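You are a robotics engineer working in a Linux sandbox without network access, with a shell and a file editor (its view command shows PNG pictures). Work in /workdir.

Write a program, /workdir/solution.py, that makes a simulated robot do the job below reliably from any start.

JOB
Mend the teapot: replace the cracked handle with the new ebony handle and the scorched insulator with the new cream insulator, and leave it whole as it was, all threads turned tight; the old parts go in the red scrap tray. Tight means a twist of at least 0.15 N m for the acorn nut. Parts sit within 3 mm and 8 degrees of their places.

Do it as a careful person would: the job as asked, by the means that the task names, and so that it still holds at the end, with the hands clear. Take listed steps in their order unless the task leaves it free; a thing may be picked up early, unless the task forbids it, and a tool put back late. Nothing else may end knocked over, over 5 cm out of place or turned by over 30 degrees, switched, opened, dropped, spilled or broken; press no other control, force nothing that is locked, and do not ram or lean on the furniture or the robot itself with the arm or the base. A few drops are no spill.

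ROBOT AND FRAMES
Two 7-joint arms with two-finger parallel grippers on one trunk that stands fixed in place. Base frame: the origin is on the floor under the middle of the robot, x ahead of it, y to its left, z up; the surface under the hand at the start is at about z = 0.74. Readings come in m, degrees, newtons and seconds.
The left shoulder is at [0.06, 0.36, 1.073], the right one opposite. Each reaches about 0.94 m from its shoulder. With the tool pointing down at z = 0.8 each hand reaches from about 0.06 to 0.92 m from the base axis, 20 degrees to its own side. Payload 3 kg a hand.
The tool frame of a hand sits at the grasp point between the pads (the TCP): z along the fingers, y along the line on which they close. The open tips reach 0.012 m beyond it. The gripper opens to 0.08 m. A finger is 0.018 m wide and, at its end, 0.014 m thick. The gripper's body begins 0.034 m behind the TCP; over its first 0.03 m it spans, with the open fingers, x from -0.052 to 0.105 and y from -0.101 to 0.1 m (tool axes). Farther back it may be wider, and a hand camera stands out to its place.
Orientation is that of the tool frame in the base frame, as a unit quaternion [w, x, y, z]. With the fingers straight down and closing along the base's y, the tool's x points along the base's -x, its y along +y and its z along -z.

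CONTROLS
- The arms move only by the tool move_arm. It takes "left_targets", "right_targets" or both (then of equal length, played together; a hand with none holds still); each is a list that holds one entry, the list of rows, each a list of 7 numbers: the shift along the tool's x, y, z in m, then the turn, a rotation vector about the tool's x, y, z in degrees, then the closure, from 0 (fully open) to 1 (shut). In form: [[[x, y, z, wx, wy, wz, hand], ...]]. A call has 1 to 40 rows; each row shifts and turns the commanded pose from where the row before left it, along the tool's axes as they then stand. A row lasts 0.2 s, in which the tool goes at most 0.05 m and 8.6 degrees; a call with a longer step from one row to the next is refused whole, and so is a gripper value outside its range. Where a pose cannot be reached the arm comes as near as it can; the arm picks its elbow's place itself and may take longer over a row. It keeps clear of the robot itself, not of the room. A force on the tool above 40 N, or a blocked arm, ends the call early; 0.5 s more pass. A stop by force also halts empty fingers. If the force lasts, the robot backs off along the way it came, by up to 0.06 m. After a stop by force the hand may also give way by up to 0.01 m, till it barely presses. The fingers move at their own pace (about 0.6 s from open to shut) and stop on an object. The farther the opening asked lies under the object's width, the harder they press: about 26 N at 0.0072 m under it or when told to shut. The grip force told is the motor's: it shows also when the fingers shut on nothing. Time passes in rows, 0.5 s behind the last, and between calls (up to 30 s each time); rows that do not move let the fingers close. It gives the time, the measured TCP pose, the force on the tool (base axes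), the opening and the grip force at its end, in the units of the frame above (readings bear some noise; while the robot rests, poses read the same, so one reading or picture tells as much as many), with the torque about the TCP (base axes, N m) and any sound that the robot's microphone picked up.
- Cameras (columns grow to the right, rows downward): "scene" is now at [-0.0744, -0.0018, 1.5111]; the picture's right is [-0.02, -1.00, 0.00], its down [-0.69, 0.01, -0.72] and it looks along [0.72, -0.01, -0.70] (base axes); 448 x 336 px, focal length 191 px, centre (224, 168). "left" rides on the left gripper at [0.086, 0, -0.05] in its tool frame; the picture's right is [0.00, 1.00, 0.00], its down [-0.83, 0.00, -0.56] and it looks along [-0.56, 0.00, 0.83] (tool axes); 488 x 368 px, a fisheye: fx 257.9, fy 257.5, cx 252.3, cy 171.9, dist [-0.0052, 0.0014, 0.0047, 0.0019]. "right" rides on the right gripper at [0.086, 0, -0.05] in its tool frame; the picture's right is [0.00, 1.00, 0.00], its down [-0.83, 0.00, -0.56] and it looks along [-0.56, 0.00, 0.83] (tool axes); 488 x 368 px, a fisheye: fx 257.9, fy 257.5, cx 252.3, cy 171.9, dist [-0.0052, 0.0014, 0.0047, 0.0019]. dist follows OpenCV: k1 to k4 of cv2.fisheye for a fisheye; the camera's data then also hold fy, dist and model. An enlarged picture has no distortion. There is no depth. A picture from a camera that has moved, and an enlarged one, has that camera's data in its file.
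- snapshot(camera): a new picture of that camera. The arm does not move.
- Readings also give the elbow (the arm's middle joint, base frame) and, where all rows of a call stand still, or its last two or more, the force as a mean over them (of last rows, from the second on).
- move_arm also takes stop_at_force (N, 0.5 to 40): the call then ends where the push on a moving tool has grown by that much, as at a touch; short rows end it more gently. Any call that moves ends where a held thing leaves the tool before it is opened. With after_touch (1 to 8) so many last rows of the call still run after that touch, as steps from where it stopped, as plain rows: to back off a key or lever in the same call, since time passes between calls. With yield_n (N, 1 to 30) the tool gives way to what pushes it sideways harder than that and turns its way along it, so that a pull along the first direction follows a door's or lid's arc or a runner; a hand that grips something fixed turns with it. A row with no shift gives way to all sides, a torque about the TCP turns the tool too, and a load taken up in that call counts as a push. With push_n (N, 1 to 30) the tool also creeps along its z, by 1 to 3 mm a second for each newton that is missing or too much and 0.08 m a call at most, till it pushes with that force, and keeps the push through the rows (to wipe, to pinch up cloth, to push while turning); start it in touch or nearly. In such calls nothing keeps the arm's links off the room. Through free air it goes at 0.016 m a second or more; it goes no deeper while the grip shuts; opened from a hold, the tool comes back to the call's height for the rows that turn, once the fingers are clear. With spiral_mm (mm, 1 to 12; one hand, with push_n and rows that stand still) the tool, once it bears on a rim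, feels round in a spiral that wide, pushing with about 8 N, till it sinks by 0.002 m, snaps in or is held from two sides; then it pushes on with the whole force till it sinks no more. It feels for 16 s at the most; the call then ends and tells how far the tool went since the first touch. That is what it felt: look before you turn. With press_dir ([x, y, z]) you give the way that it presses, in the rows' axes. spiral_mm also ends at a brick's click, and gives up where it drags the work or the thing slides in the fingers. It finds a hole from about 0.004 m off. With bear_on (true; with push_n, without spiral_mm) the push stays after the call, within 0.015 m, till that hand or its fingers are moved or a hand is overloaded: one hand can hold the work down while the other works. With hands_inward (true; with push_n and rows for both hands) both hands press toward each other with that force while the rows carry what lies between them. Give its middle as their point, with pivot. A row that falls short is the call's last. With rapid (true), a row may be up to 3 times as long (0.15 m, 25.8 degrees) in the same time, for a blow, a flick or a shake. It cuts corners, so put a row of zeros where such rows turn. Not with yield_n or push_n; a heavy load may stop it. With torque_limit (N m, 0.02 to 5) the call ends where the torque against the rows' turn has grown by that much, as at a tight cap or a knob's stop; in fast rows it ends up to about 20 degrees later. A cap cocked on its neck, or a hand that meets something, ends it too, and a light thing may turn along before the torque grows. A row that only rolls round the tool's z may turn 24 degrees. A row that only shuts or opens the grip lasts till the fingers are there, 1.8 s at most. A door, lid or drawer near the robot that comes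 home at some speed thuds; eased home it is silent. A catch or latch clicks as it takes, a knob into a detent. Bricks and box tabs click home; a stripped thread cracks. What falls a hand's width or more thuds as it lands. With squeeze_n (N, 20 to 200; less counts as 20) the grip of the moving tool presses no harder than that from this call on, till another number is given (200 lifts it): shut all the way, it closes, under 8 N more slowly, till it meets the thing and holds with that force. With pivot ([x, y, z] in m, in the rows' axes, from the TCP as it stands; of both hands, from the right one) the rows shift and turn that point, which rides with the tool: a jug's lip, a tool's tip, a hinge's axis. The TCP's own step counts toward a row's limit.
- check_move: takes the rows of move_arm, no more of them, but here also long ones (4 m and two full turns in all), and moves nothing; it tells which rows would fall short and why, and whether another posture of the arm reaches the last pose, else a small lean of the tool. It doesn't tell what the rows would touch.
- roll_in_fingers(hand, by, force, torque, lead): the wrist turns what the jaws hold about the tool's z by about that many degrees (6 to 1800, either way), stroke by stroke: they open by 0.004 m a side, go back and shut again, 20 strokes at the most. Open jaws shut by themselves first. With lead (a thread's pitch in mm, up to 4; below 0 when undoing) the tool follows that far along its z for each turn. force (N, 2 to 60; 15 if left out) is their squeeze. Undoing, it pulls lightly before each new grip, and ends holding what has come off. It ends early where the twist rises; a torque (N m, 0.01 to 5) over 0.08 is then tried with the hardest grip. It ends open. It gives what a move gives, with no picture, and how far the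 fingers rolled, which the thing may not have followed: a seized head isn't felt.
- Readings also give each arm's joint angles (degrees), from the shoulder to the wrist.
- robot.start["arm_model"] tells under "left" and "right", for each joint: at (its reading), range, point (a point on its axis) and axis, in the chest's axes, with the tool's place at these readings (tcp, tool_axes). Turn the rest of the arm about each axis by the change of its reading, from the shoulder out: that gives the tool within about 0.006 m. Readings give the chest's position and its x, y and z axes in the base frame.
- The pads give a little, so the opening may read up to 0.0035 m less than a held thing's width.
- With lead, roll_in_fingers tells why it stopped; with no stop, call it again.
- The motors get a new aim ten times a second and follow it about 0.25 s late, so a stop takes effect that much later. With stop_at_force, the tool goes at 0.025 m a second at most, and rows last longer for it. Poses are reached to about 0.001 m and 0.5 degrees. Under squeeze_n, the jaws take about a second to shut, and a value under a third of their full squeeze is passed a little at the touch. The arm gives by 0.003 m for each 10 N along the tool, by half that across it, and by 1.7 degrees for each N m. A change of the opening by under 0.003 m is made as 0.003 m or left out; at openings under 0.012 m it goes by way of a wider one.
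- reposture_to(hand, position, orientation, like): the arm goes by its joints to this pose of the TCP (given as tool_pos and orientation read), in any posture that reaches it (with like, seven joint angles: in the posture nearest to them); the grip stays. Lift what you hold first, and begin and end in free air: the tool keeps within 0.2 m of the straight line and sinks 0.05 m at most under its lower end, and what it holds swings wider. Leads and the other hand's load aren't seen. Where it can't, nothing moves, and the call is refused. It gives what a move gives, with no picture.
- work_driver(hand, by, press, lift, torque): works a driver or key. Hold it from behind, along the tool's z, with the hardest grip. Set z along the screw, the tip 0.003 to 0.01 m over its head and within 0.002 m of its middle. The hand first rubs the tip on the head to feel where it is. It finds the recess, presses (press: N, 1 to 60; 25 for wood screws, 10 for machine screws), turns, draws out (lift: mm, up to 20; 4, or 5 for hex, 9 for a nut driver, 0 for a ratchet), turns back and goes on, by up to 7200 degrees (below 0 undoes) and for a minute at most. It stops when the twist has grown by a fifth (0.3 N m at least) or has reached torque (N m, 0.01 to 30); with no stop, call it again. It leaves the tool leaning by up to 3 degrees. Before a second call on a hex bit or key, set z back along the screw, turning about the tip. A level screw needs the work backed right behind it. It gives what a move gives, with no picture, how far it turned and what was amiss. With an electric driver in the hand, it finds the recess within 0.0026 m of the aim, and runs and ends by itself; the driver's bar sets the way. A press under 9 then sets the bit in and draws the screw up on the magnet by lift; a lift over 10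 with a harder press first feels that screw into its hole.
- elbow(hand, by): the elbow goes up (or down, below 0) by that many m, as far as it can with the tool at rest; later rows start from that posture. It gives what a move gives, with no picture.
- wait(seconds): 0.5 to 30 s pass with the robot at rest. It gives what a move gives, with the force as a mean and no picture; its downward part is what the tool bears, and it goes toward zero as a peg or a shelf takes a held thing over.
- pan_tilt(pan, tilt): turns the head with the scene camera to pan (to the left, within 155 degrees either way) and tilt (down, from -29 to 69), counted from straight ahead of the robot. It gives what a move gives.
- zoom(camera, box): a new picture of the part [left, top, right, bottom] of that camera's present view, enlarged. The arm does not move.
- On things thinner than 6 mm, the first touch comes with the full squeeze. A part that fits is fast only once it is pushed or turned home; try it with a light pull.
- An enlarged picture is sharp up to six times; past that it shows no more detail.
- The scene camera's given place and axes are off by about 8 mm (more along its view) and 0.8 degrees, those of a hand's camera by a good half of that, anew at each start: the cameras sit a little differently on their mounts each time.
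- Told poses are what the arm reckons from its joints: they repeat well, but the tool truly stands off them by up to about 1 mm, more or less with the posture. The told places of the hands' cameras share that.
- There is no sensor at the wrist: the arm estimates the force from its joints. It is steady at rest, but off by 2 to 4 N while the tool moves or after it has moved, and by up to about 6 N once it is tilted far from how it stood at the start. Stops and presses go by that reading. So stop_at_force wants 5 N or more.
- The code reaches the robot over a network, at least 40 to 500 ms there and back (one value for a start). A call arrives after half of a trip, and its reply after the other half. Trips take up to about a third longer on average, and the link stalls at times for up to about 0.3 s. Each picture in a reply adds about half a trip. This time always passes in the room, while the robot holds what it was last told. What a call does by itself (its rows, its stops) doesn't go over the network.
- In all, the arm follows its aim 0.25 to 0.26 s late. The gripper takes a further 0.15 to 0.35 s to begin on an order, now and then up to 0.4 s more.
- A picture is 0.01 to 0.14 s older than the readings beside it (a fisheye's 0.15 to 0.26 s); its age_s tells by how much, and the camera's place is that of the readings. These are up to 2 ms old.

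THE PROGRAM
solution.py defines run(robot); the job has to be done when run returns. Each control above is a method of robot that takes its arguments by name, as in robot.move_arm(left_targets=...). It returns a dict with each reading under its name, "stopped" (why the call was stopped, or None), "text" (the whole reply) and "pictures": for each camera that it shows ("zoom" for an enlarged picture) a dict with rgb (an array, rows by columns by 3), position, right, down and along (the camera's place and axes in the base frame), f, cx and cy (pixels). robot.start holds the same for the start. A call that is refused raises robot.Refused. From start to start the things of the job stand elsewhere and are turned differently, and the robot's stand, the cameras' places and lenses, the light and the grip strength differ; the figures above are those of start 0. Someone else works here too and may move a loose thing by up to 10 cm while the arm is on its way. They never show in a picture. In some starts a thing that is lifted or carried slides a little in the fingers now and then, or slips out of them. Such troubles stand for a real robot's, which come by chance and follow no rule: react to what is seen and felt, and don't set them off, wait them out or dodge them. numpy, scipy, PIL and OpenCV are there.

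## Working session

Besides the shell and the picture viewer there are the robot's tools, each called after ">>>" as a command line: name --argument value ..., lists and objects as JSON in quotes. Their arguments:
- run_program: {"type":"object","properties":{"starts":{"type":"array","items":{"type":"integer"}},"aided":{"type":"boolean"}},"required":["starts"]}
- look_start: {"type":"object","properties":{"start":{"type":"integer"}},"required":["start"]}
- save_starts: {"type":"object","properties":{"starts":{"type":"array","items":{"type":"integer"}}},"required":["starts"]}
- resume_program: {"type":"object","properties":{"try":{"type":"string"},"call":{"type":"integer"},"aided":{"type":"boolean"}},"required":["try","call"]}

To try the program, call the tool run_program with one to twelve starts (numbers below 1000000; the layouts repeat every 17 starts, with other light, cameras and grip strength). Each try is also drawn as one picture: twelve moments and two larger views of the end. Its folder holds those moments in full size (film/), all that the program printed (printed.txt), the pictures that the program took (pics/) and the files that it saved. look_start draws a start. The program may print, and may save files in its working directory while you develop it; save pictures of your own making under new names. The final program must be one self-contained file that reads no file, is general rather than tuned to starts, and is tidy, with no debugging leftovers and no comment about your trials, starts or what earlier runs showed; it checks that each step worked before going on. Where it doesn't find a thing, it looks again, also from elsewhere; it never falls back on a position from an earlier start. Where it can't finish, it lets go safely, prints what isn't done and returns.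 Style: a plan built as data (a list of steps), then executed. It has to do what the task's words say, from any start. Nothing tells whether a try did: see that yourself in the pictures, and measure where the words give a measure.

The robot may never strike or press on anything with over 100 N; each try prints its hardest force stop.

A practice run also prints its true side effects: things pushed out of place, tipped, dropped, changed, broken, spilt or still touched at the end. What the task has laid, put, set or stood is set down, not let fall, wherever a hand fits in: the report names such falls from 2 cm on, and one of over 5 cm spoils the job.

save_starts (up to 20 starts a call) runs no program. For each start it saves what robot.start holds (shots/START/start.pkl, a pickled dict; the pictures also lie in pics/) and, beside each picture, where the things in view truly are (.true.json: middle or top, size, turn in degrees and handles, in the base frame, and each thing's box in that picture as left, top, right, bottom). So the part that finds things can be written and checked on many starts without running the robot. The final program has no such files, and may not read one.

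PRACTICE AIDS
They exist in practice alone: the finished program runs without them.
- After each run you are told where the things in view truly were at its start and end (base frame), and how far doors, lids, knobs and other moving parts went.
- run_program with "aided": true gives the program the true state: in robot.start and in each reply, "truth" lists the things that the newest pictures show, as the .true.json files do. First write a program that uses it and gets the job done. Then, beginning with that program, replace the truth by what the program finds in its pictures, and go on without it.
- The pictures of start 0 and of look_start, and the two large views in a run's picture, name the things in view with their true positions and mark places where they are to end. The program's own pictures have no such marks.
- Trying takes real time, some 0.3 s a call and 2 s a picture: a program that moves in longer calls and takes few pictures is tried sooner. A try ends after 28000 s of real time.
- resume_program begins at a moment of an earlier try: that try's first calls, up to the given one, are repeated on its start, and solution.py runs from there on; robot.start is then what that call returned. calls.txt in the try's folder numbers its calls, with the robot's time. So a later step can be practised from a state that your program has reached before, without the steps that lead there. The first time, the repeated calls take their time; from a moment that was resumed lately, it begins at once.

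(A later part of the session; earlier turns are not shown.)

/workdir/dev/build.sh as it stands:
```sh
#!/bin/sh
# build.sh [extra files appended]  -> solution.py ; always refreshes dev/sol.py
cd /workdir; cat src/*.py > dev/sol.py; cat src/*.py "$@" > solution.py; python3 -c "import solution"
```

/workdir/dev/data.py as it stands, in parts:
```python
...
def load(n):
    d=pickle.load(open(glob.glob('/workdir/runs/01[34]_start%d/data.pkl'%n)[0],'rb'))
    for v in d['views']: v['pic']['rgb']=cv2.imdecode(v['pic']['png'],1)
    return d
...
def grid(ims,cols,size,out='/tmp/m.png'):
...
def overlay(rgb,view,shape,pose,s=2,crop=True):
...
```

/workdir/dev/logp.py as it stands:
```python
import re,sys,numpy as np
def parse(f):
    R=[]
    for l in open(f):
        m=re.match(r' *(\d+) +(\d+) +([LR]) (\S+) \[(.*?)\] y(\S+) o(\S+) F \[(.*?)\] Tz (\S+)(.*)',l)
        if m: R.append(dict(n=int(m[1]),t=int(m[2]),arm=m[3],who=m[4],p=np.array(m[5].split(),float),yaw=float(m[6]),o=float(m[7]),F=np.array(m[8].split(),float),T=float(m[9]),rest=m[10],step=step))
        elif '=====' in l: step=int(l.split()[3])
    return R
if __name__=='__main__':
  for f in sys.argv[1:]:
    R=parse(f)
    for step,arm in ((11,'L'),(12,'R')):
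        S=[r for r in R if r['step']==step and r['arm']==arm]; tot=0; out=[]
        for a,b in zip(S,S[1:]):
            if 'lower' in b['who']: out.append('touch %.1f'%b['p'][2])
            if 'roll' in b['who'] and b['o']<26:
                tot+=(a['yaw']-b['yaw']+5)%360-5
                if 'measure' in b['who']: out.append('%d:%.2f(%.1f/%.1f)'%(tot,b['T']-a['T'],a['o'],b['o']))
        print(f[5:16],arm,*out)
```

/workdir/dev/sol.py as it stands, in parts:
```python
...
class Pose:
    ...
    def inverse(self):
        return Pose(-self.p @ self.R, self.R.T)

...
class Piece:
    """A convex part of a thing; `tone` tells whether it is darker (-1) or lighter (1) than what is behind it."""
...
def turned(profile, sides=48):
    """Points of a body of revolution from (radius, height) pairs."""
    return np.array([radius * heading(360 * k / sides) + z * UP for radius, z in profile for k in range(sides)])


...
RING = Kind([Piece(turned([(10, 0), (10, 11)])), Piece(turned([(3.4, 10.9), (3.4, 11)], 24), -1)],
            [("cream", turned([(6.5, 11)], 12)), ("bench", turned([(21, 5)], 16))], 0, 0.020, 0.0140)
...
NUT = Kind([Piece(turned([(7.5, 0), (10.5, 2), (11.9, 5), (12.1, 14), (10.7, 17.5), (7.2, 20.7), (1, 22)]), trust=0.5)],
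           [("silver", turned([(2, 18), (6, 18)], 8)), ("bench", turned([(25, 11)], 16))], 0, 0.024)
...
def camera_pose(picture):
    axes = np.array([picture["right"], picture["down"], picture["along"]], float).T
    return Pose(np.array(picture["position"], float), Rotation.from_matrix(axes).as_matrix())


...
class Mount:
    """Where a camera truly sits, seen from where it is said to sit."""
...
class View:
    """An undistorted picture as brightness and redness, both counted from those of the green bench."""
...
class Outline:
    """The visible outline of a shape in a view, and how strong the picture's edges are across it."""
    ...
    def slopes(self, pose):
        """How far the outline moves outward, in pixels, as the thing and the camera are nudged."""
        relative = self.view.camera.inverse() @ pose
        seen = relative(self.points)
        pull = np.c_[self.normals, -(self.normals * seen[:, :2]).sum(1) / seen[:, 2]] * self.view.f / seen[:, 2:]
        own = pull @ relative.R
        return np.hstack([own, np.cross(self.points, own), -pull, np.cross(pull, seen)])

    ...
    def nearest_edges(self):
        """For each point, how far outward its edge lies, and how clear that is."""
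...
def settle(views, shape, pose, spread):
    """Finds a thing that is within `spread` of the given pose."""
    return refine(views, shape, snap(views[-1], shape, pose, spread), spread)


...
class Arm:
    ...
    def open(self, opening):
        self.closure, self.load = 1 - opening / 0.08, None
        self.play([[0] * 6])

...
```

View /tmp/f.jpg

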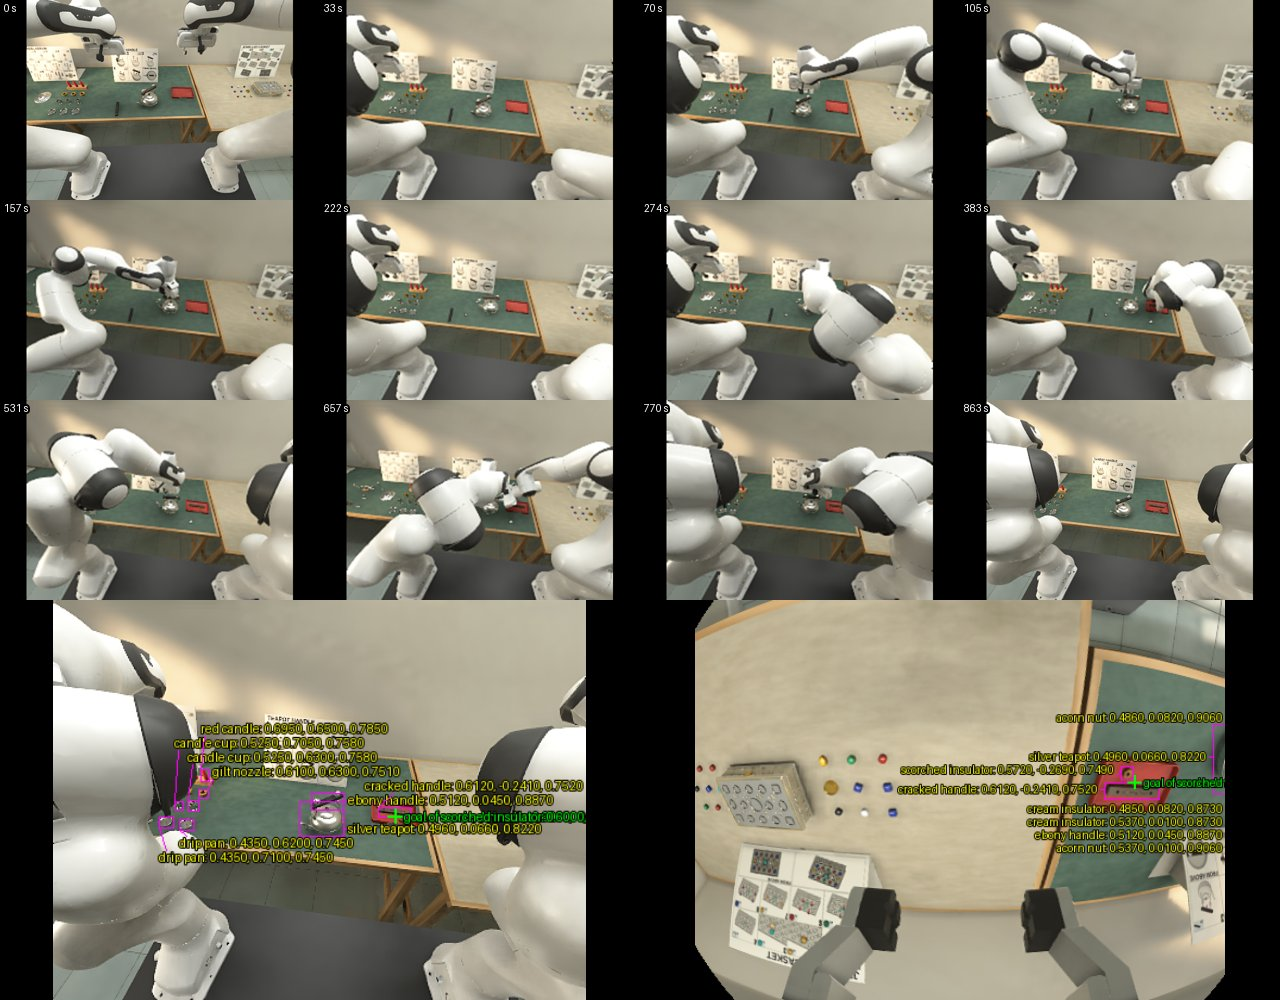

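```bash
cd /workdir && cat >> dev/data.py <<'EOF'
def pieces(S):
    import sol
    out=[]
    for pts,f,t,tr in S:
        p=sol.Piece.__new__(sol.Piece); p.points,p.faces,p.tone,p.trust=pts,f,t,tr; out.append(p)
    return out
def loadfit(f):
    "fitNNN.pkl / spotNNN.pkl -> dict with live Views"
    import sol
    d=pickle.load(open(f,'rb')); V=[]; m=sol.Mount(sol.Pose(*d['views'][0]['err']),.001)
    for v in d['views']:
        rgb=cv2.imdecode(v['png'],1); w=sol.View(dict(v['pic'],rgb=rgb),m,sol.Pose(*v['told']),pieces(v['blockers'])); w.rgb=rgb; w.truth=v['truth']; V.append(w)
    d['views']=V
    if 'shape' in d: d['shape']=pieces(d['shape']); d['pose']=sol.Pose(*d['pose']); d['prior']=d['prior'] and sol.Pose(*d['prior'])
    return d
def fits(pattern,who):
    for f in sorted(glob.glob('/workdir/runs/'+pattern+'/fit*.pkl')):
        if pickle.load(open(f,'rb'))['who'] in who: yield f[14:],loadfit(f)
def kindname(S):
    e=np.ptp(S[0].points,axis=0); return 'pot' if len(S)>5 else 'handle' if e[0]>.1 else 'nut' if e[2]>.02 else 'ring'
EOF
cat > dev/t1.py <<'EOF'
from data import *; import sol
ims=[]
for f,d in fits('01[78]_*',('pick','check_load')):
    if kindname(d['shape'])=='nut':
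        v=d['views'][0]; print(f,d['who'],'%.2f'%d['q'],(d['prior'].inverse()@d['pose']).p*1e3)
        ims.append(overlay(v.rgb,v,d['shape'],d['pose']))
grid(ims[:20],5,260)
EOF
dev/build.sh; cd dev && python3 t1.py
```

```text
017_start0/fit044.pkl pick 0.44 [ 1.99  -1.471  0.   ]
017_start0/fit047.pkl check_load 0.82 [ 1.225 -0.245  0.066]
017_start0/fit049.pkl pick 0.44 [2.522 1.578 0.   ]
017_start0/fit052.pkl check_load 0.76 [ 1.078 -0.107 -0.421]
017_start13/fit049.pkl pick 0.40 [ 2.103 -0.702  0.   ]
017_start13/fit052.pkl check_load 0.74 [ 1.343 -0.057 -0.188]
017_start13/fit054.pkl pick 0.46 [ 2.878 -0.031  0.   ]
017_start13/fit057.pkl check_load 0.64 [ 0.631 -0.069  0.339]
017_start7/fit044.pkl pick 0.48 [ 2.941 -0.938  0.   ]
017_start7/fit047.pkl check_load 0.73 [0.564 0.061 0.414]
017_start7/fit049.pkl pick 0.32 [3.1   1.052 0.   ]
```

View /tmp/m.png

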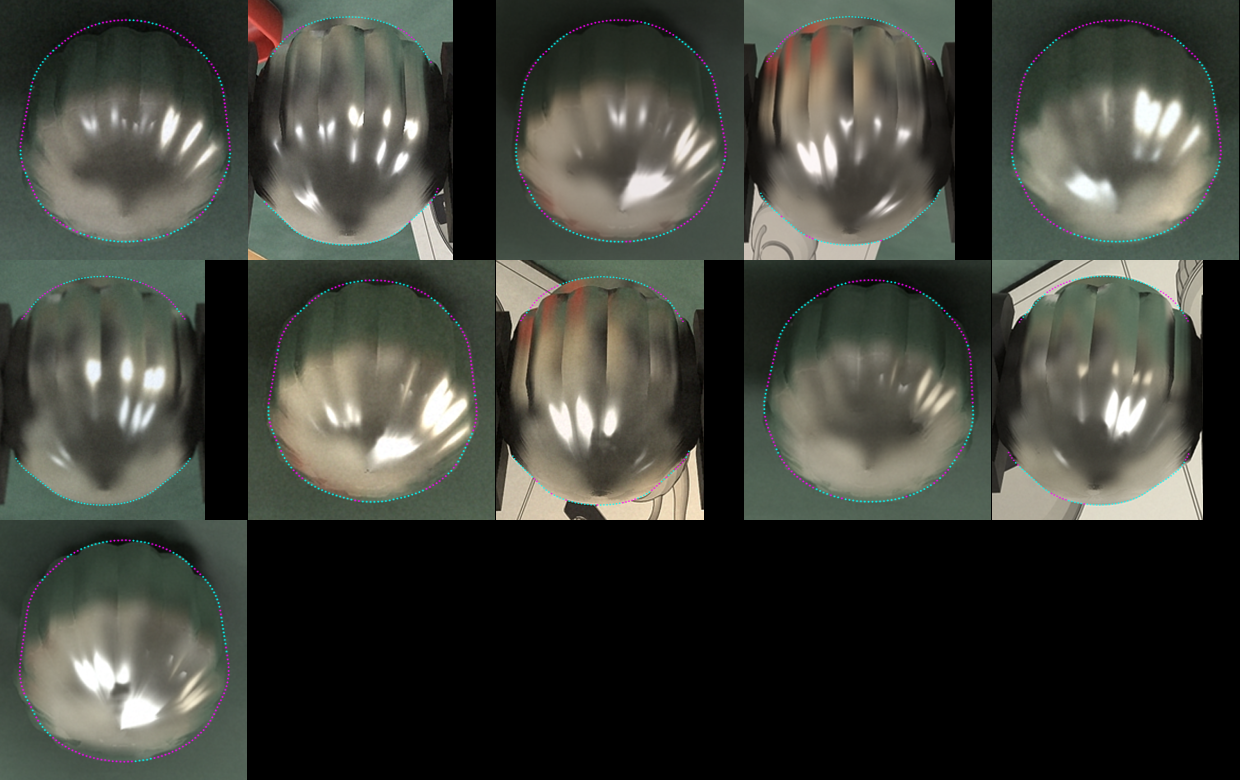

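```bash
cd /workdir && for s in 0 7 13; do echo == $s; awk '/===== 11/,/===== 13/' runs/017_start$s/log.txt | grep -E "=====|FIT|  T |lower|put_on/go" | sed -e 's/stopped in row.*//' -e 's/; cream[^;]*//g' -e 's/T cream[^;]*; /T /' | cut -c1-120; done; python3 dev/logp.py runs/017_start*/log.txt
```

```text
== 0
256   515 ===== 11 turn the left nut on tight
262   526 FIT pick [44] [601.4 360.  740. ] yaw 0.2 q0.44
262   526    T acorn 602,360,751 -9/0
271   541 FIT sight_pot [45, 46] [642.4  77.2 739.6] yaw 95.0 q0.78
271   541    T ebony 642,77,887 -85/0; acorn 638,121,946 -44/1
272   541 FIT check_load [47] [637.7 120.7 934.8] yaw -34.9 q0.82
272   541    T ebony 642,77,887 -85/0; acorn 638,121,946 -44/1
273   544   L put_on/go [638.1 121.3 938.4] y5 o23.5 F [2.2 0.2 0.2] Tz -0.04
274   545   L put_on/go [638.6 121.4 926.5] y5 o23.5 F [ 2.2  1.1 -0.6] Tz -0.01
275   546   L put_on/go [637.9 121.6 920.4] y5 o23.5 F [ 1.4  1.2 -0.2] Tz -0.04
276   548   L lower/go [637.5 121.5 915.2] y5 o23.5 F [ 1.5  1.4 -4.7] Tz 0.0 STOP 
353   693 ===== 12 turn the right nut on tight
360   707 FIT pick [49] [ 599.4 -160.9  740. ] yaw 20.1 q0.44
360   707    T acorn 600,-161,751 -136/0
369   722 FIT sight_pot [50, 51] [642.4  78.8 738.7] yaw 94.1 q0.71
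369   722    T ebony 642,78,887 -86/0; acorn 640,121,906 160/0; acorn 647,33,946 -112/0
370   722 FIT check_load [52] [647.2  33.5 934.4] yaw 44.8 q0.76
370   722    T ebony 642,78,887 -86/0; acorn 647,33,946 -112/0
371   725   R put_on/go [645.1  35.3 937.4] y4 o24.3 F [-0.8 -0.8  0.9] Tz 0.07
372   726   R put_on/go [645.3  35.2 925.3] y4 o23.8 F [0.5 0.5 3. ] Tz -0.06
373   727   R put_on/go [645.4  34.1 918.9] y4 o23.8 F [0.  1.7 1.1] Tz 0.03
374   728   R lower/go [645.3  34.8 917.6] y4 o23.8 F [-0.8 -0.2  2.1] Tz 0.03 STOP 
375   730   R put_on/go [645.   34.9 919.2] y4 o23.8 F [1.  0.4 0.1] Tz -0.01
376   731   R lower/go [645.   34.4 917.5] y4 o23.8 F [-0.2  0.6  0.9] Tz 0.0 STOP 
377   732   R put_on/go [646.1  35.6 919. ] y4 o23.8 F [-0.3  0.2  1. ] Tz -0.12
378   734   R lower/go [646.   34.2 915.2] y4 o23.5 F [-1.8  0.5  2.1] Tz -0.02 STOP 
== 7
255   545 ===== 11 turn the left nut on tight
261   557 FIT pick [44] [479.4 379.8 740. ] yaw 2.8 q0.48
261   557    T acorn 479,381,751 -19/0
270   573 FIT sight_pot [45, 46] [606.8 111.7 738.2] yaw 87.0 q0.83
270   573    T ebony 608,112,887 -93/0; acorn 612,155,949 -65/1
271   573 FIT check_load [47] [611.3 154.5 935.6] yaw -42.6 q0.73
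271   573    T ebony 608,112,887 -93/0; acorn 612,155,949 -65/1
272   576   L put_on/go [608.4 155.4 936.1] y-4 o24.1 F [ 0.2 -1.1  0.4] Tz 0.23
273   578   L put_on/go [608.9 156.5 923.2] y-3 o24.1 F [-0.1 -0.7  0.1] Tz 0.21
274   579   L put_on/go [608.7 155.1 918.7] y-3 o24.1 F [ 0.4 -0.2 -0.4] Tz 0.21
275   581   L lower/go [608.7 155.7 912.2] y-3 o24.0 F [ 0.  -0.1  1. ] Tz 0.27 STOP 
369   754 ===== 12 turn the right nut on tight
376   769 FIT pick [49] [462.2   2.  740. ] yaw 41.9 q0.32
376   769    T acorn 462,1,751 -136/0
== 13
261   506 ===== 11 turn the left nut on tight
267   516 FIT pick [49] [459.7 180.7 740. ] yaw -24.1 q0.40
267   516    T acorn 460,180,751 -23/0
276   531 FIT sight_pot [50, 51] [550. -11. 739.] yaw 92.3 q0.77
276   531    T ebony 549,-11,887 -88/0; acorn 547,32,946 -37/0
277   531 FIT check_load [52] [548.   32.3 934.4] yaw -37.7 q0.74
277   531    T ebony 549,-11,887 -88/0; acorn 547,32,946 -37/0
278   533   L put_on/go [548.   32.4 938.2] y2 o23.5 F [0.8 1.2 1.1] Tz -0.26
279   534   L put_on/go [548.3  33.3 925.4] y2 o23.5 F [-0.1  0.8  0. ] Tz -0.03
280   535   L put_on/go [548.3  33.7 919.4] y2 o23.5 F [0.3 0.  0. ] Tz -0.06
281   537   L lower/go [548.5  32.3 918.8] y2 o23.5 F [-1.1  1.5  0.4] Tz -0.15 STOP 
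282   538   L put_on/go [547.5  33.3 919.5] y2 o23.5 F [ 1.1 -0.4 -1.7] Tz -0.14
283   539   L lower/go [548.1  35.  915.7] y2 o23.5 F [-0.4  2.6  1.5] Tz -0.13 STOP 
371   684 ===== 12 turn the right nut on tight
378   698 FIT pick [54] [ 439.7 -181.   740. ] yaw 25.3 q0.46
378   698    T acorn 440,-181,751 -133/0
387   712 FIT sight_pot [55, 56] [551.2 -11.1 739.2] yaw 91.4 q0.76
387   712    T ebony 551,-12,887 -89/0; acorn 550,33,906 -165/0; acorn 552,-55,945 -116/0
388   712 FIT check_load [57] [552.2 -54.7 933.7] yaw 42.2 q0.64
388   712    T ebony 551,-12,887 -89/0; acorn 552,-55,945 -116/0
389   715   R put_on/go [552.8 -55.  938.7] y2 o24.1 F [-0.4 -1.1 -0.2] Tz -0.16
390   716   R put_on/go [552.9 -55.1 926.4] y1 o24.1 F [-0.6 -0.9  0.6] Tz 0.03
391   717   R put_on/go [552.8 -54.8 920.8] y1 o24.1 F [ 0.6 -1.   0.9] Tz 0.09
392   718   R lower/go [552.6 -55.4 916.1] y2 o23.8 F [ 0.3 -1.   1.1] Tz 0.03 STOP 
451   836 ===== 13 stand the teapot back in its place
017_start0/ L touch 915.2 2275:0.12(23.5/23.5) 2312:0.05(23.5/23.5) 2411:0.19(23.5/23.5) 2423:0.20(23.5/23.5)
017_start0/ R touch 917.6 touch 917.5 touch 915.2 2018:0.03(23.5/23.5) 2293:0.07(23.5/23.5) 2306:0.15(23.5/23.5) 2374:0.07(23.5/23.5) 2392:0.07(23.5/23.5) 2417:0.01(23.5/23.5) 2425:0.05(24.3/24.0) 2459:0.14(23.5/23.5)
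017_start13 L touch 918.8 touch 915.7 1669:-0.12(23.5/23.5) 1727:0.05(23.5/23.5) 2321:0.17(23.5/23.5) 2329:0.13(23.5/23.5) 2338:0.22(23.5/23.5)
017_start13 R touch 916.1 1829:0.12(24.1/24.1) 2293:0.28(23.5/23.5)
017_start7/ L touch 912.2 2214:0.03(23.5/23.3) 2365:0.13(23.5/23.3) 2369:0.17(24.1/24.0) 2390:0.16(23.5/23.3) 2396:0.01(24.1/24.0) 2416:0.21(23.5/23.3)
017_start7/ R
```

```bash
cd /workdir && cat > dev/t1.py <<'EOF'
from data import *; import sol,sys
for f,d in fits(sys.argv[1],('sight_pot','pick')):
    v=d['views'][-1]; side='L' if abs(v.mount.error.p-globals().setdefault('E',v.mount.error.p)).max()<1e-6 else 'R'
    T=[t for t in v.truth if 'handle' in t['name'] and t['centre'][2]>.88 and t['centre'][2]<.89]
    print(f[-10:],side,d['who'][:5],*[((sol.camera_pose(w.pic).p-w.told.p)*1e3).round(1) for w in d['views']],(d['pose'].p*1e3).round(1),[np.array(t['centre'][:2])*1e3 for t in T],v.pic.get('age_s'))
EOF
cd dev; python3 t1.py 017_start7;  python3 t1.py 017_start0
```

```text
Traceback (most recent call last):
  File "/workdir/dev/t1.py", line 5, in <module>
    print(f[-10:],side,d['who'][:5],*[((sol.camera_pose(w.pic).p-w.told.p)*1e3).round(1) for w in d['views']],(d['pose'].p*1e3).round(1),[np.array(t['centre'][:2])*1e3 for t in T],v.pic.get('age_s'))
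                                                        ^^^^^
AttributeError: 'View' object has no attribute 'pic'
Traceback (most recent call last):
  File "/workdir/dev/t1.py", line 5, in <module>
    print(f[-10:],side,d['who'][:5],*[((sol.camera_pose(w.pic).p-w.told.p)*1e3).round(1) for w in d['views']],(d['pose'].p*1e3).round(1),[np.array(t['centre'][:2])*1e3 for t in T],v.pic.get('age_s'))
                                                        ^^^^^
AttributeError: 'View' object has no attribute 'pic'
```

```bash
cd /workdir/dev; sed -i "s/w.rgb=rgb; w.truth/w.rgb=rgb; w.pic=v['pic']; w.truth/" data.py; python3 t1.py 017_start7;  python3 t1.py 017_start0
```

```text
fit014.pkl L sight [-0.1 -0.3  0. ] [0.3 0.1 0.2] [616.6 118.7 740.5] [array([617., 120.])] 0.176
fit016.pkl L sight [-0.1 -0.2 -0. ] [-0.2 -0.1 -0.1] [610.  109.8 740.3] [array([611., 111.])] 0.18
fit020.pkl R sight [ 0.5 -0.4 -0.3] [-0.5 -0.6 -0. ] [609.4 112.8 740. ] [array([609., 112.])] 0.212
fit024.pkl R sight [ 0.4 -0.4 -0.1] [-0.5 -0.6 -0.1] [608.3 112.6 740.4] [array([608., 112.])] 0.204
fit029.pkl R sight [-0.4 -1.5  0.2] [ 0.8 -1.2  0.1] [608.7 112.  740.1] [] 0.212
fit034.pkl L pick [0.3 0.  0. ] [564.6 324.1 740. ] [] 0.176
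fit036.pkl L sight [ 0.1 -0.1  0.2] [-0.1  0.  -0. ] [608.  110.7 740. ] [] 0.195
fit039.pkl L pick [-0.3 -0.2  0.1] [452.5 273.6 740. ] [] 0.175
fit041.pkl L sight [-0.1 -0.1  0.2] [ 0.3 -0.3  0.2] [608.1 110.9 740.1] [] 0.184
fit044.pkl L pick [-0.3 -0.2 -0. ] [479.4 379.8 740. ] [array([608., 112.])] 0.202
fit046.pkl L sight [-0.2 -0.1 -0.6] [ 0.1 -0.3  0.1] [606.8 111.7 738.2] [array([608., 112.])] 0.195
fit049.pkl R pick [-0.8 -0.4  0.2] [462.2   2.  740. ] [array([608., 113.])] 0.223
fit014.pkl L sight [-0.   0.1  0.1] [ 0.2 -0.3 -0.1] [649.1  91.4 740. ] [array([649.,  91.])] 0.195
fit016.pkl L sight [-0.2  0.3 -0.2] [ 0.  -0.1  0. ] [639.4  79.1 739.7] [array([639.,  79.])] 0.186
fit020.pkl R sight [-0.1 -0.1  0.7] [-0.6  0.6  0.4] [641.8  78.7 739.2] [array([642.,  79.])] 0.153
fit024.pkl R sight [-0.1 -0.4  0.3] [-0.5  0.5  0.4] [639.9  77.2 739.8] [array([640.,  77.])] 0.166
fit029.pkl R sight [-0.1 -0.1  0.1] [-0.5  0.6  0.4] [640.5  77.9 740. ] [] 0.167
fit034.pkl L pick [-0.2 -0.   0.2] [844.9 268.1 740. ] [] 0.165
fit036.pkl L sight [-0.5  0.4 -0.1] [-0.3 -0.1  0.2] [640.5  77.8 739.5] [] 0.164
fit039.pkl L pick [-0.4  0.  -0. ] [802.1 366.5 740. ] [] 0.165
fit041.pkl L sight [-0.2  0.2  0.1] [ 0.3  0.2 -0.3] [641.   78.  739.8] [] 0.167
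fit044.pkl L pick [-0.4  0.1  0.1] [601.4 360.  740. ] [array([642.,  77.])] 0.191
fit046.pkl L sight [-0.4  0.1  0. ] [ 0.1  0.1 -0. ] [642.4  77.2 739.6] [array([642.,  77.])] 0.193
fit049.pkl R pick [-0.5  0.3  0.1] [ 599.4 -160.9  740. ] [array([642.,  78.])] 0.171
fit051.pkl R sight [ 0.1 -0.4  0.4] [-0.7  0.7  0.1] [642.4  78.8 738.7] [array([642.,  78.])] 0.177
```

```bash
cd /workdir && awk '/===== 10/,/===== 12/' runs/017_start7/log.txt | head -62 | sed -e 's/stopped in row.*//' -e 's/; cream[^;]*//g' | cut -c1-110 | tail -42; cat > dev/t2.py <<'EOF'
from data import *; import sol,sys
ims=[]
for f in sys.argv[1:]:
    d=loadfit('/workdir/runs/'+f); ims+=[overlay(v.rgb,v,d['shape'],d['pose']) for v in d['views']]
grid(ims,min(len(ims),2 if len(ims)<5 else 4),600 if len(ims)<5 else 330)
EOF
cd dev; python3 t2.py 017_start7/fit046.pkl
```

```text
251   537   L put_on/go [607.2 111.7 925.9] y-93 o21.4 F [-0.9  0.3  0.2] Tz 0.08
252   538   L put_on/go [608.9 111.  920.2] y-93 o21.4 F [-1.7  0.2  0.2] Tz 0.12
253   542   L lower/go [607.7 110.3 893.8] y-93 o21.4 F [-0.5  1.6  0. ] Tz 0.03 STOP 
254   544   L fit/open [607.7 110.3 893.8] y-93 o36.4 F [-0.6  1.5 -0.4] Tz 0.03
255   545   L fit/go [607.3 111.3 939.2] y-93 o36.4 F [-0.9  0.5 -0.5] Tz -0.04
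255   545 ===== 11 turn the left nut on tight
256   549   L travel/go [439.7 377.5 990.2] y3 o36.4 F [0.3 0.1 0.3] Tz 0.04
257   550   L travel/go [440.  377.3 989.9] y3 o36.4 F [-0.5  0.4  0.2] Tz 0.0
258   550 SPOT left nut [43] [476.4 380.6 740. ] yaw 0.0
259   553   L travel/go [476.3 380.9 990.6] y2 o56.4 F [-2.1  0.  -0.7] Tz -0.02
260   557   L travel/go [477.3 380.1 800. ] y3 o56.4 F [-0.9 -0.2 -1.1] Tz 0.09
261   557 FIT pick [44] [479.4 379.8 740. ] yaw 2.8 q0.48
261   557    T acorn 479,381,751 -19/0
262   559   L grasp/go [478.9 379.8 772.4] y3 o44.4 F [-1.  -0.1 -0.9] Tz 0.05
263   561   L grasp/go [479.  380.6 753.7] y3 o44.4 F [-1.   0.7 -0.4] Tz 0.04
264   563   L grasp/shut [479.  380.6 753.8] y3 o24.1 F [-1.1  0.7  0. ] Tz 0.04
265   564   L pick/go [479.8 380.2 773.7] y3 o24.1 F [ 0.1  1.3 -1.7] Tz -0.05
266   567   L travel/go [610.6 153.9 991.4] y37 o24.1 F [-0.5  0.2 -1.2] Tz -0.11
267   569   L travel/go [609.5 156.  949.2] y37 o24.1 F [-1.   0.1 -0.6] Tz 0.0
269   573   L sight_pot/go [610.6 155.  949. ] y-43 o24.1 F [-0.4  1.2 -0.4] Tz -0.11
270   573 FIT sight_pot [45, 46] [606.8 111.7 738.2] yaw 87.0 q0.83
270   573    T cream 611,157,873 109/0; ebony 608,112,887 -93/0; acorn 612,155,949 -65/1
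271   573 FIT check_load [47] [611.3 154.5 935.6] yaw -42.6 q0.73
271   573    T cream 611,157,873 109/0; ebony 608,112,887 -93/0; acorn 612,155,949 -65/1
272   576   L put_on/go [608.4 155.4 936.1] y-4 o24.1 F [ 0.2 -1.1  0.4] Tz 0.23
273   578   L put_on/go [608.9 156.5 923.2] y-3 o24.1 F [-0.1 -0.7  0.1] Tz 0.21
274   579   L put_on/go [608.7 155.1 918.7] y-3 o24.1 F [ 0.4 -0.2 -0.4] Tz 0.21
275   581   L lower/go [608.7 155.7 912.2] y-3 o24.0 F [ 0.  -0.1  1. ] Tz 0.27 STOP 
276   584   L put_on_nut/roll [608.6 155.5 911.8] y150 o24.0 F [0.  1.  0.4] Tz 0.12
277   586   L spin/open [608.6 155.5 911.8] y149 o34.0 F [-0.3  1.3  0.7] Tz 0.09
278   589   L spin/roll [608.6 155.8 911. ] y80 o34.0 F [ 0.   0.8 -1.4] Tz 0.05
279   590   L spin/go [608.8 155.8 913.4] y79 o34.0 F [-0.5  0.7  0.4] Tz 0.05
280   591   L spin/shut [609.  155.8 913.4] y80 o24.0 F [-0.8  3.8  0.7] Tz 0.04
281   595   L spin/roll [608.8 153.9 912.7] y149 o24.0 F [ 0.3 -2.5  2.2] Tz -0.06
282   596   L spin/open [608.7 155.3 911.5] y149 o33.8 F [ 0.8 -0.5  0.5] Tz 0.05
283   600   L spin/roll [609.1 155.7 912. ] y81 o33.8 F [-0.6  1.5 -0.3] Tz -0.02
284   601   L spin/shut [609.3 156.  911.8] y80 o23.6 F [0.1 2.6 0.1] Tz 0.05
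285   604   L spin/roll [609.1 154.8 911.3] y150 o23.6 F [-0.4 -1.8  0.9] Tz 0.1
286   606   L spin/open [609.1 154.8 911.3] y150 o33.7 F [-0.5 -1.  -0.2] Tz 0.09
287   610   L spin/roll [608.9 154.5 911.2] y80 o33.7 F [-0.2  1.6  0.2] Tz 0.02
288   611   L spin/go [609.3 156.4 911.1] y80 o33.7 F [-0.4  0.7  0.1] Tz -0.02
289   612   L spin/shut [609.1 156.1 911.2] y80 o23.5 F [-0.7  1.   0.2] Tz -0.01
```

View /tmp/m.png

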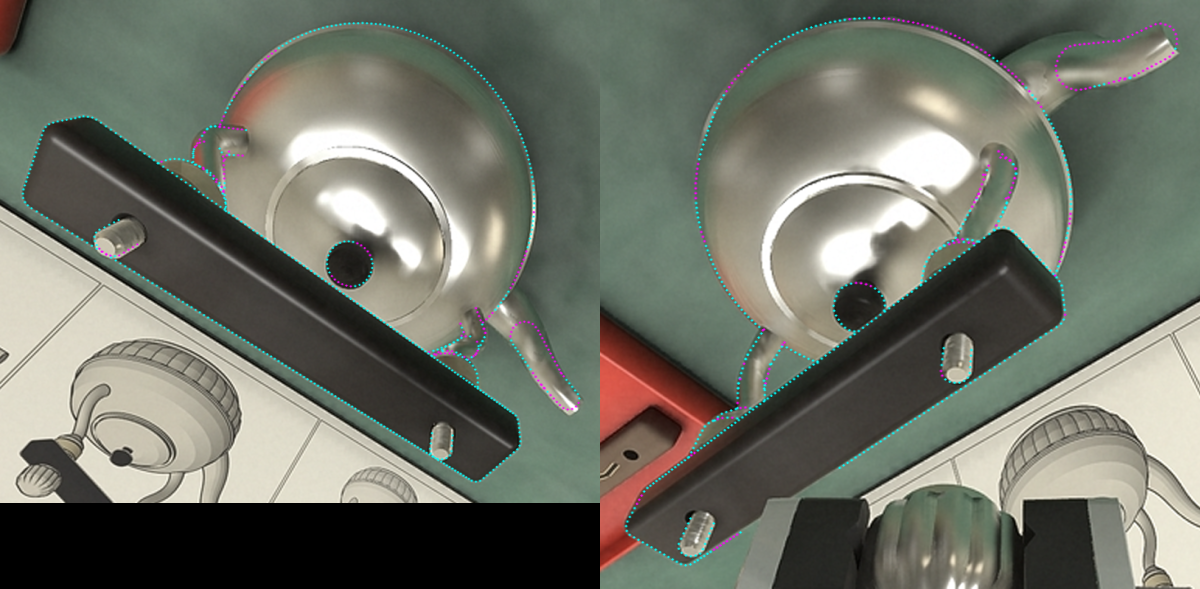

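```bash
cd /workdir/dev && cat > t1.py <<'EOF'
from data import *; import sol,sys
from sol import *
profs={'old':[(7.5, 0), (10.5, 2), (11.9, 5), (12.1, 14), (10.7, 17.5), (7.2, 20.7), (1, 22)],
'a':[(7.3, 0), (11.0, 3.2), (12.1, 7), (12.1, 14), (10.7, 17.5), (7.2, 20.7), (1, 22)],
'b':[(7.5, 0), (10.2, 2.5), (11.8, 6), (12.2, 10),(11.8, 14), (10.0, 17.5), (6.2, 20.5), (1, 22)]}
for f,d in fits('01[78]_*',('check_load',)):
    k=kindname(d['shape']); v=d['views'][0]
    for name,S in ([(n,[Piece(turned(p),trust=.5)]) for n,p in profs.items()] if k=='nut' else [('',d['shape'])]):
        P,q=settle([v],S,d['prior'],[0.005, 0.0005, 0.005, 0, 0.2, 0.01*(k=='handle')]); D=d['prior'].inverse()@P
        print(f,k,name,'%.2f'%q,(D([0,0,.011])*1e3-[0,0,11]).round(1),Rotation.from_matrix(D.R).as_rotvec(degrees=True).round(1))
EOF
python3 t1.py
```

```text
017_start0/fit037.pkl ring  0.93 [ 1.4 -0.3 -0.1] [0.  0.4 0. ]
017_start0/fit042.pkl handle  0.93 [-0.2 -0.2 -1.4] [-0.  -0.1 -0.1]
017_start0/fit047.pkl nut old 0.81 [ 0.8 -0.3  0. ] [ 0.  -2.6  0. ]
017_start0/fit047.pkl nut a 0.74 [-1.  -0.1  0.8] [ 0. -2.  0.]
017_start0/fit047.pkl nut b 0.76 [-3.  -0.1  2.5] [-0.   3.6 -0. ]
017_start0/fit052.pkl nut old 0.77 [ 0.6 -0.1 -0.5] [ 0.  -4.3 -0. ]
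017_start0/fit052.pkl nut a 0.71 [-1.9 -0.1  0.6] [-0.  -0.5 -0. ]
017_start0/fit052.pkl nut b 0.78 [-3.6 -0.1  2.2] [ 0.   2.5 -0. ]
017_start13/fit042.pkl ring  0.82 [ 1.2  0.1 -0.6] [-0.   0.7 -0. ]
017_start13/fit047.pkl handle  0.95 [ 0.4 -0.  -0.3] [ 0.  -0.2 -0.1]
017_start13/fit052.pkl nut old 0.74 [ 0.7 -0.1 -0.2] [ 0. -3.  0.]
017_start13/fit052.pkl nut a 0.71 [-0.8 -0.   0.5] [ 0.  -4.4 -0. ]
017_start13/fit052.pkl nut b 0.73 [-3.5  0.   2.7] [-0.   4.7  0. ]
017_start13/fit057.pkl nut old 0.68 [ 1.   0.1 -0.1] [ -0.  -10.2  -0. ]
017_start13/fit057.pkl nut a 0.57 [-2.9  0.6  2.1] [-0.   5.7  0. ]
017_start13/fit057.pkl nut b 0.70 [-3.6  0.1  2.7] [-0.   4.2  0. ]
017_start7/fit037.pkl ring  0.80 [ 1.9 -0.2  0.1] [0.  0.1 0. ]
017_start7/fit042.pkl handle  0.96 [-0.4  0.1  0.6] [-0.  -0.1 -0.2]
017_start7/fit047.pkl nut old 0.73 [0.2 0.1 0.5] [ 0.  -0.7  0. ]
017_start7/fit047.pkl nut a 0.71 [-1.   0.2  1.1] [ 0.  -4.5 -0. ]
017_start7/fit047.pkl nut b 0.74 [-4.   0.6  3.6] [-0.   5.2 -0. ]
```

```bash
cd /workdir/dev && cat > t_prof.py <<'EOF'
from data import *; import sol,sys
from sol import *
def gather(v,P,S):
    try: o=Outline(v,S,P,12)
    except Trouble: return []
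    off,cl=o.nearest_edges(); n=o.slopes(P)[:,:3]; s=np.linalg.norm(n,axis=1); k=(cl>.4)&(o.owner==0)
    return list(zip(np.degrees(np.arcsin(n[k,2]/s[k])),off[k]/s[k]*1e3))
def show(t,A):
    A=np.array(A); print(t,len(A))
    print(' '.join('%d:%.2f'%(b,np.median(A[abs(A[:,0]-b)<4,1])) for b in range(-64,65,8) if (abs(A[:,0]-b)<4).sum()>15))
pat=sys.argv[1]; A=[]
for f,d in fits(pat,('sight_pot',)):
    for p in d['shape']:
        if abs(np.ptp(p.points[:,2])-.022)<1e-4 and abs(p.points[:,2].min()-.155)<1e-4:
            for v in d['views']: A+=gather(v,d['pose']@Pose(np.array([np.sign(p.points[0,0])*.044,0,.155])),NUT.shape)
show('on pot',A)
for kind,K in (('nut',NUT),('ring',RING)):
  B=[];C=[]
  for f,d in fits(pat,('check_load','pick')):
    if kindname(d['shape'])==kind:
        if d['who']=='pick': C+=gather(d['views'][0],d['pose'],K.shape)
        else: B+=gather(d['views'][0],d['prior'],K.shape)
  show(kind+' held',B); show(kind+' bench',C)
EOF
python3 t_prof.py '01[78]_*'
```

```text
on pot 5382
-48:-0.36 -40:-0.39 -32:-0.08 -24:0.22 -16:0.06 -8:-0.19 0:0.22 8:0.02 16:0.17 24:0.20 32:-0.08 40:-0.24 48:-0.09 56:0.05
nut held 590
-48:-0.31 -40:-0.58 -32:-0.29 -24:-0.30 40:0.11 48:0.16 56:0.20 64:0.22
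nut bench 814
-32:-0.44 -24:-0.08 -16:0.06 -8:0.14 0:-0.48 8:-0.03 16:0.04 24:-0.31 32:-0.27 40:-0.22 48:-0.06
ring held 268
-56:-0.53 -48:-0.33 -40:-0.28 -32:-0.04 48:0.76 56:0.02 64:0.07
ring bench 455
-40:-0.22 -32:-0.06 -24:0.12 -16:0.18 -8:0.43 0:0.51 16:0.34 24:0.13 32:0.01 40:-0.12 48:-0.19
```

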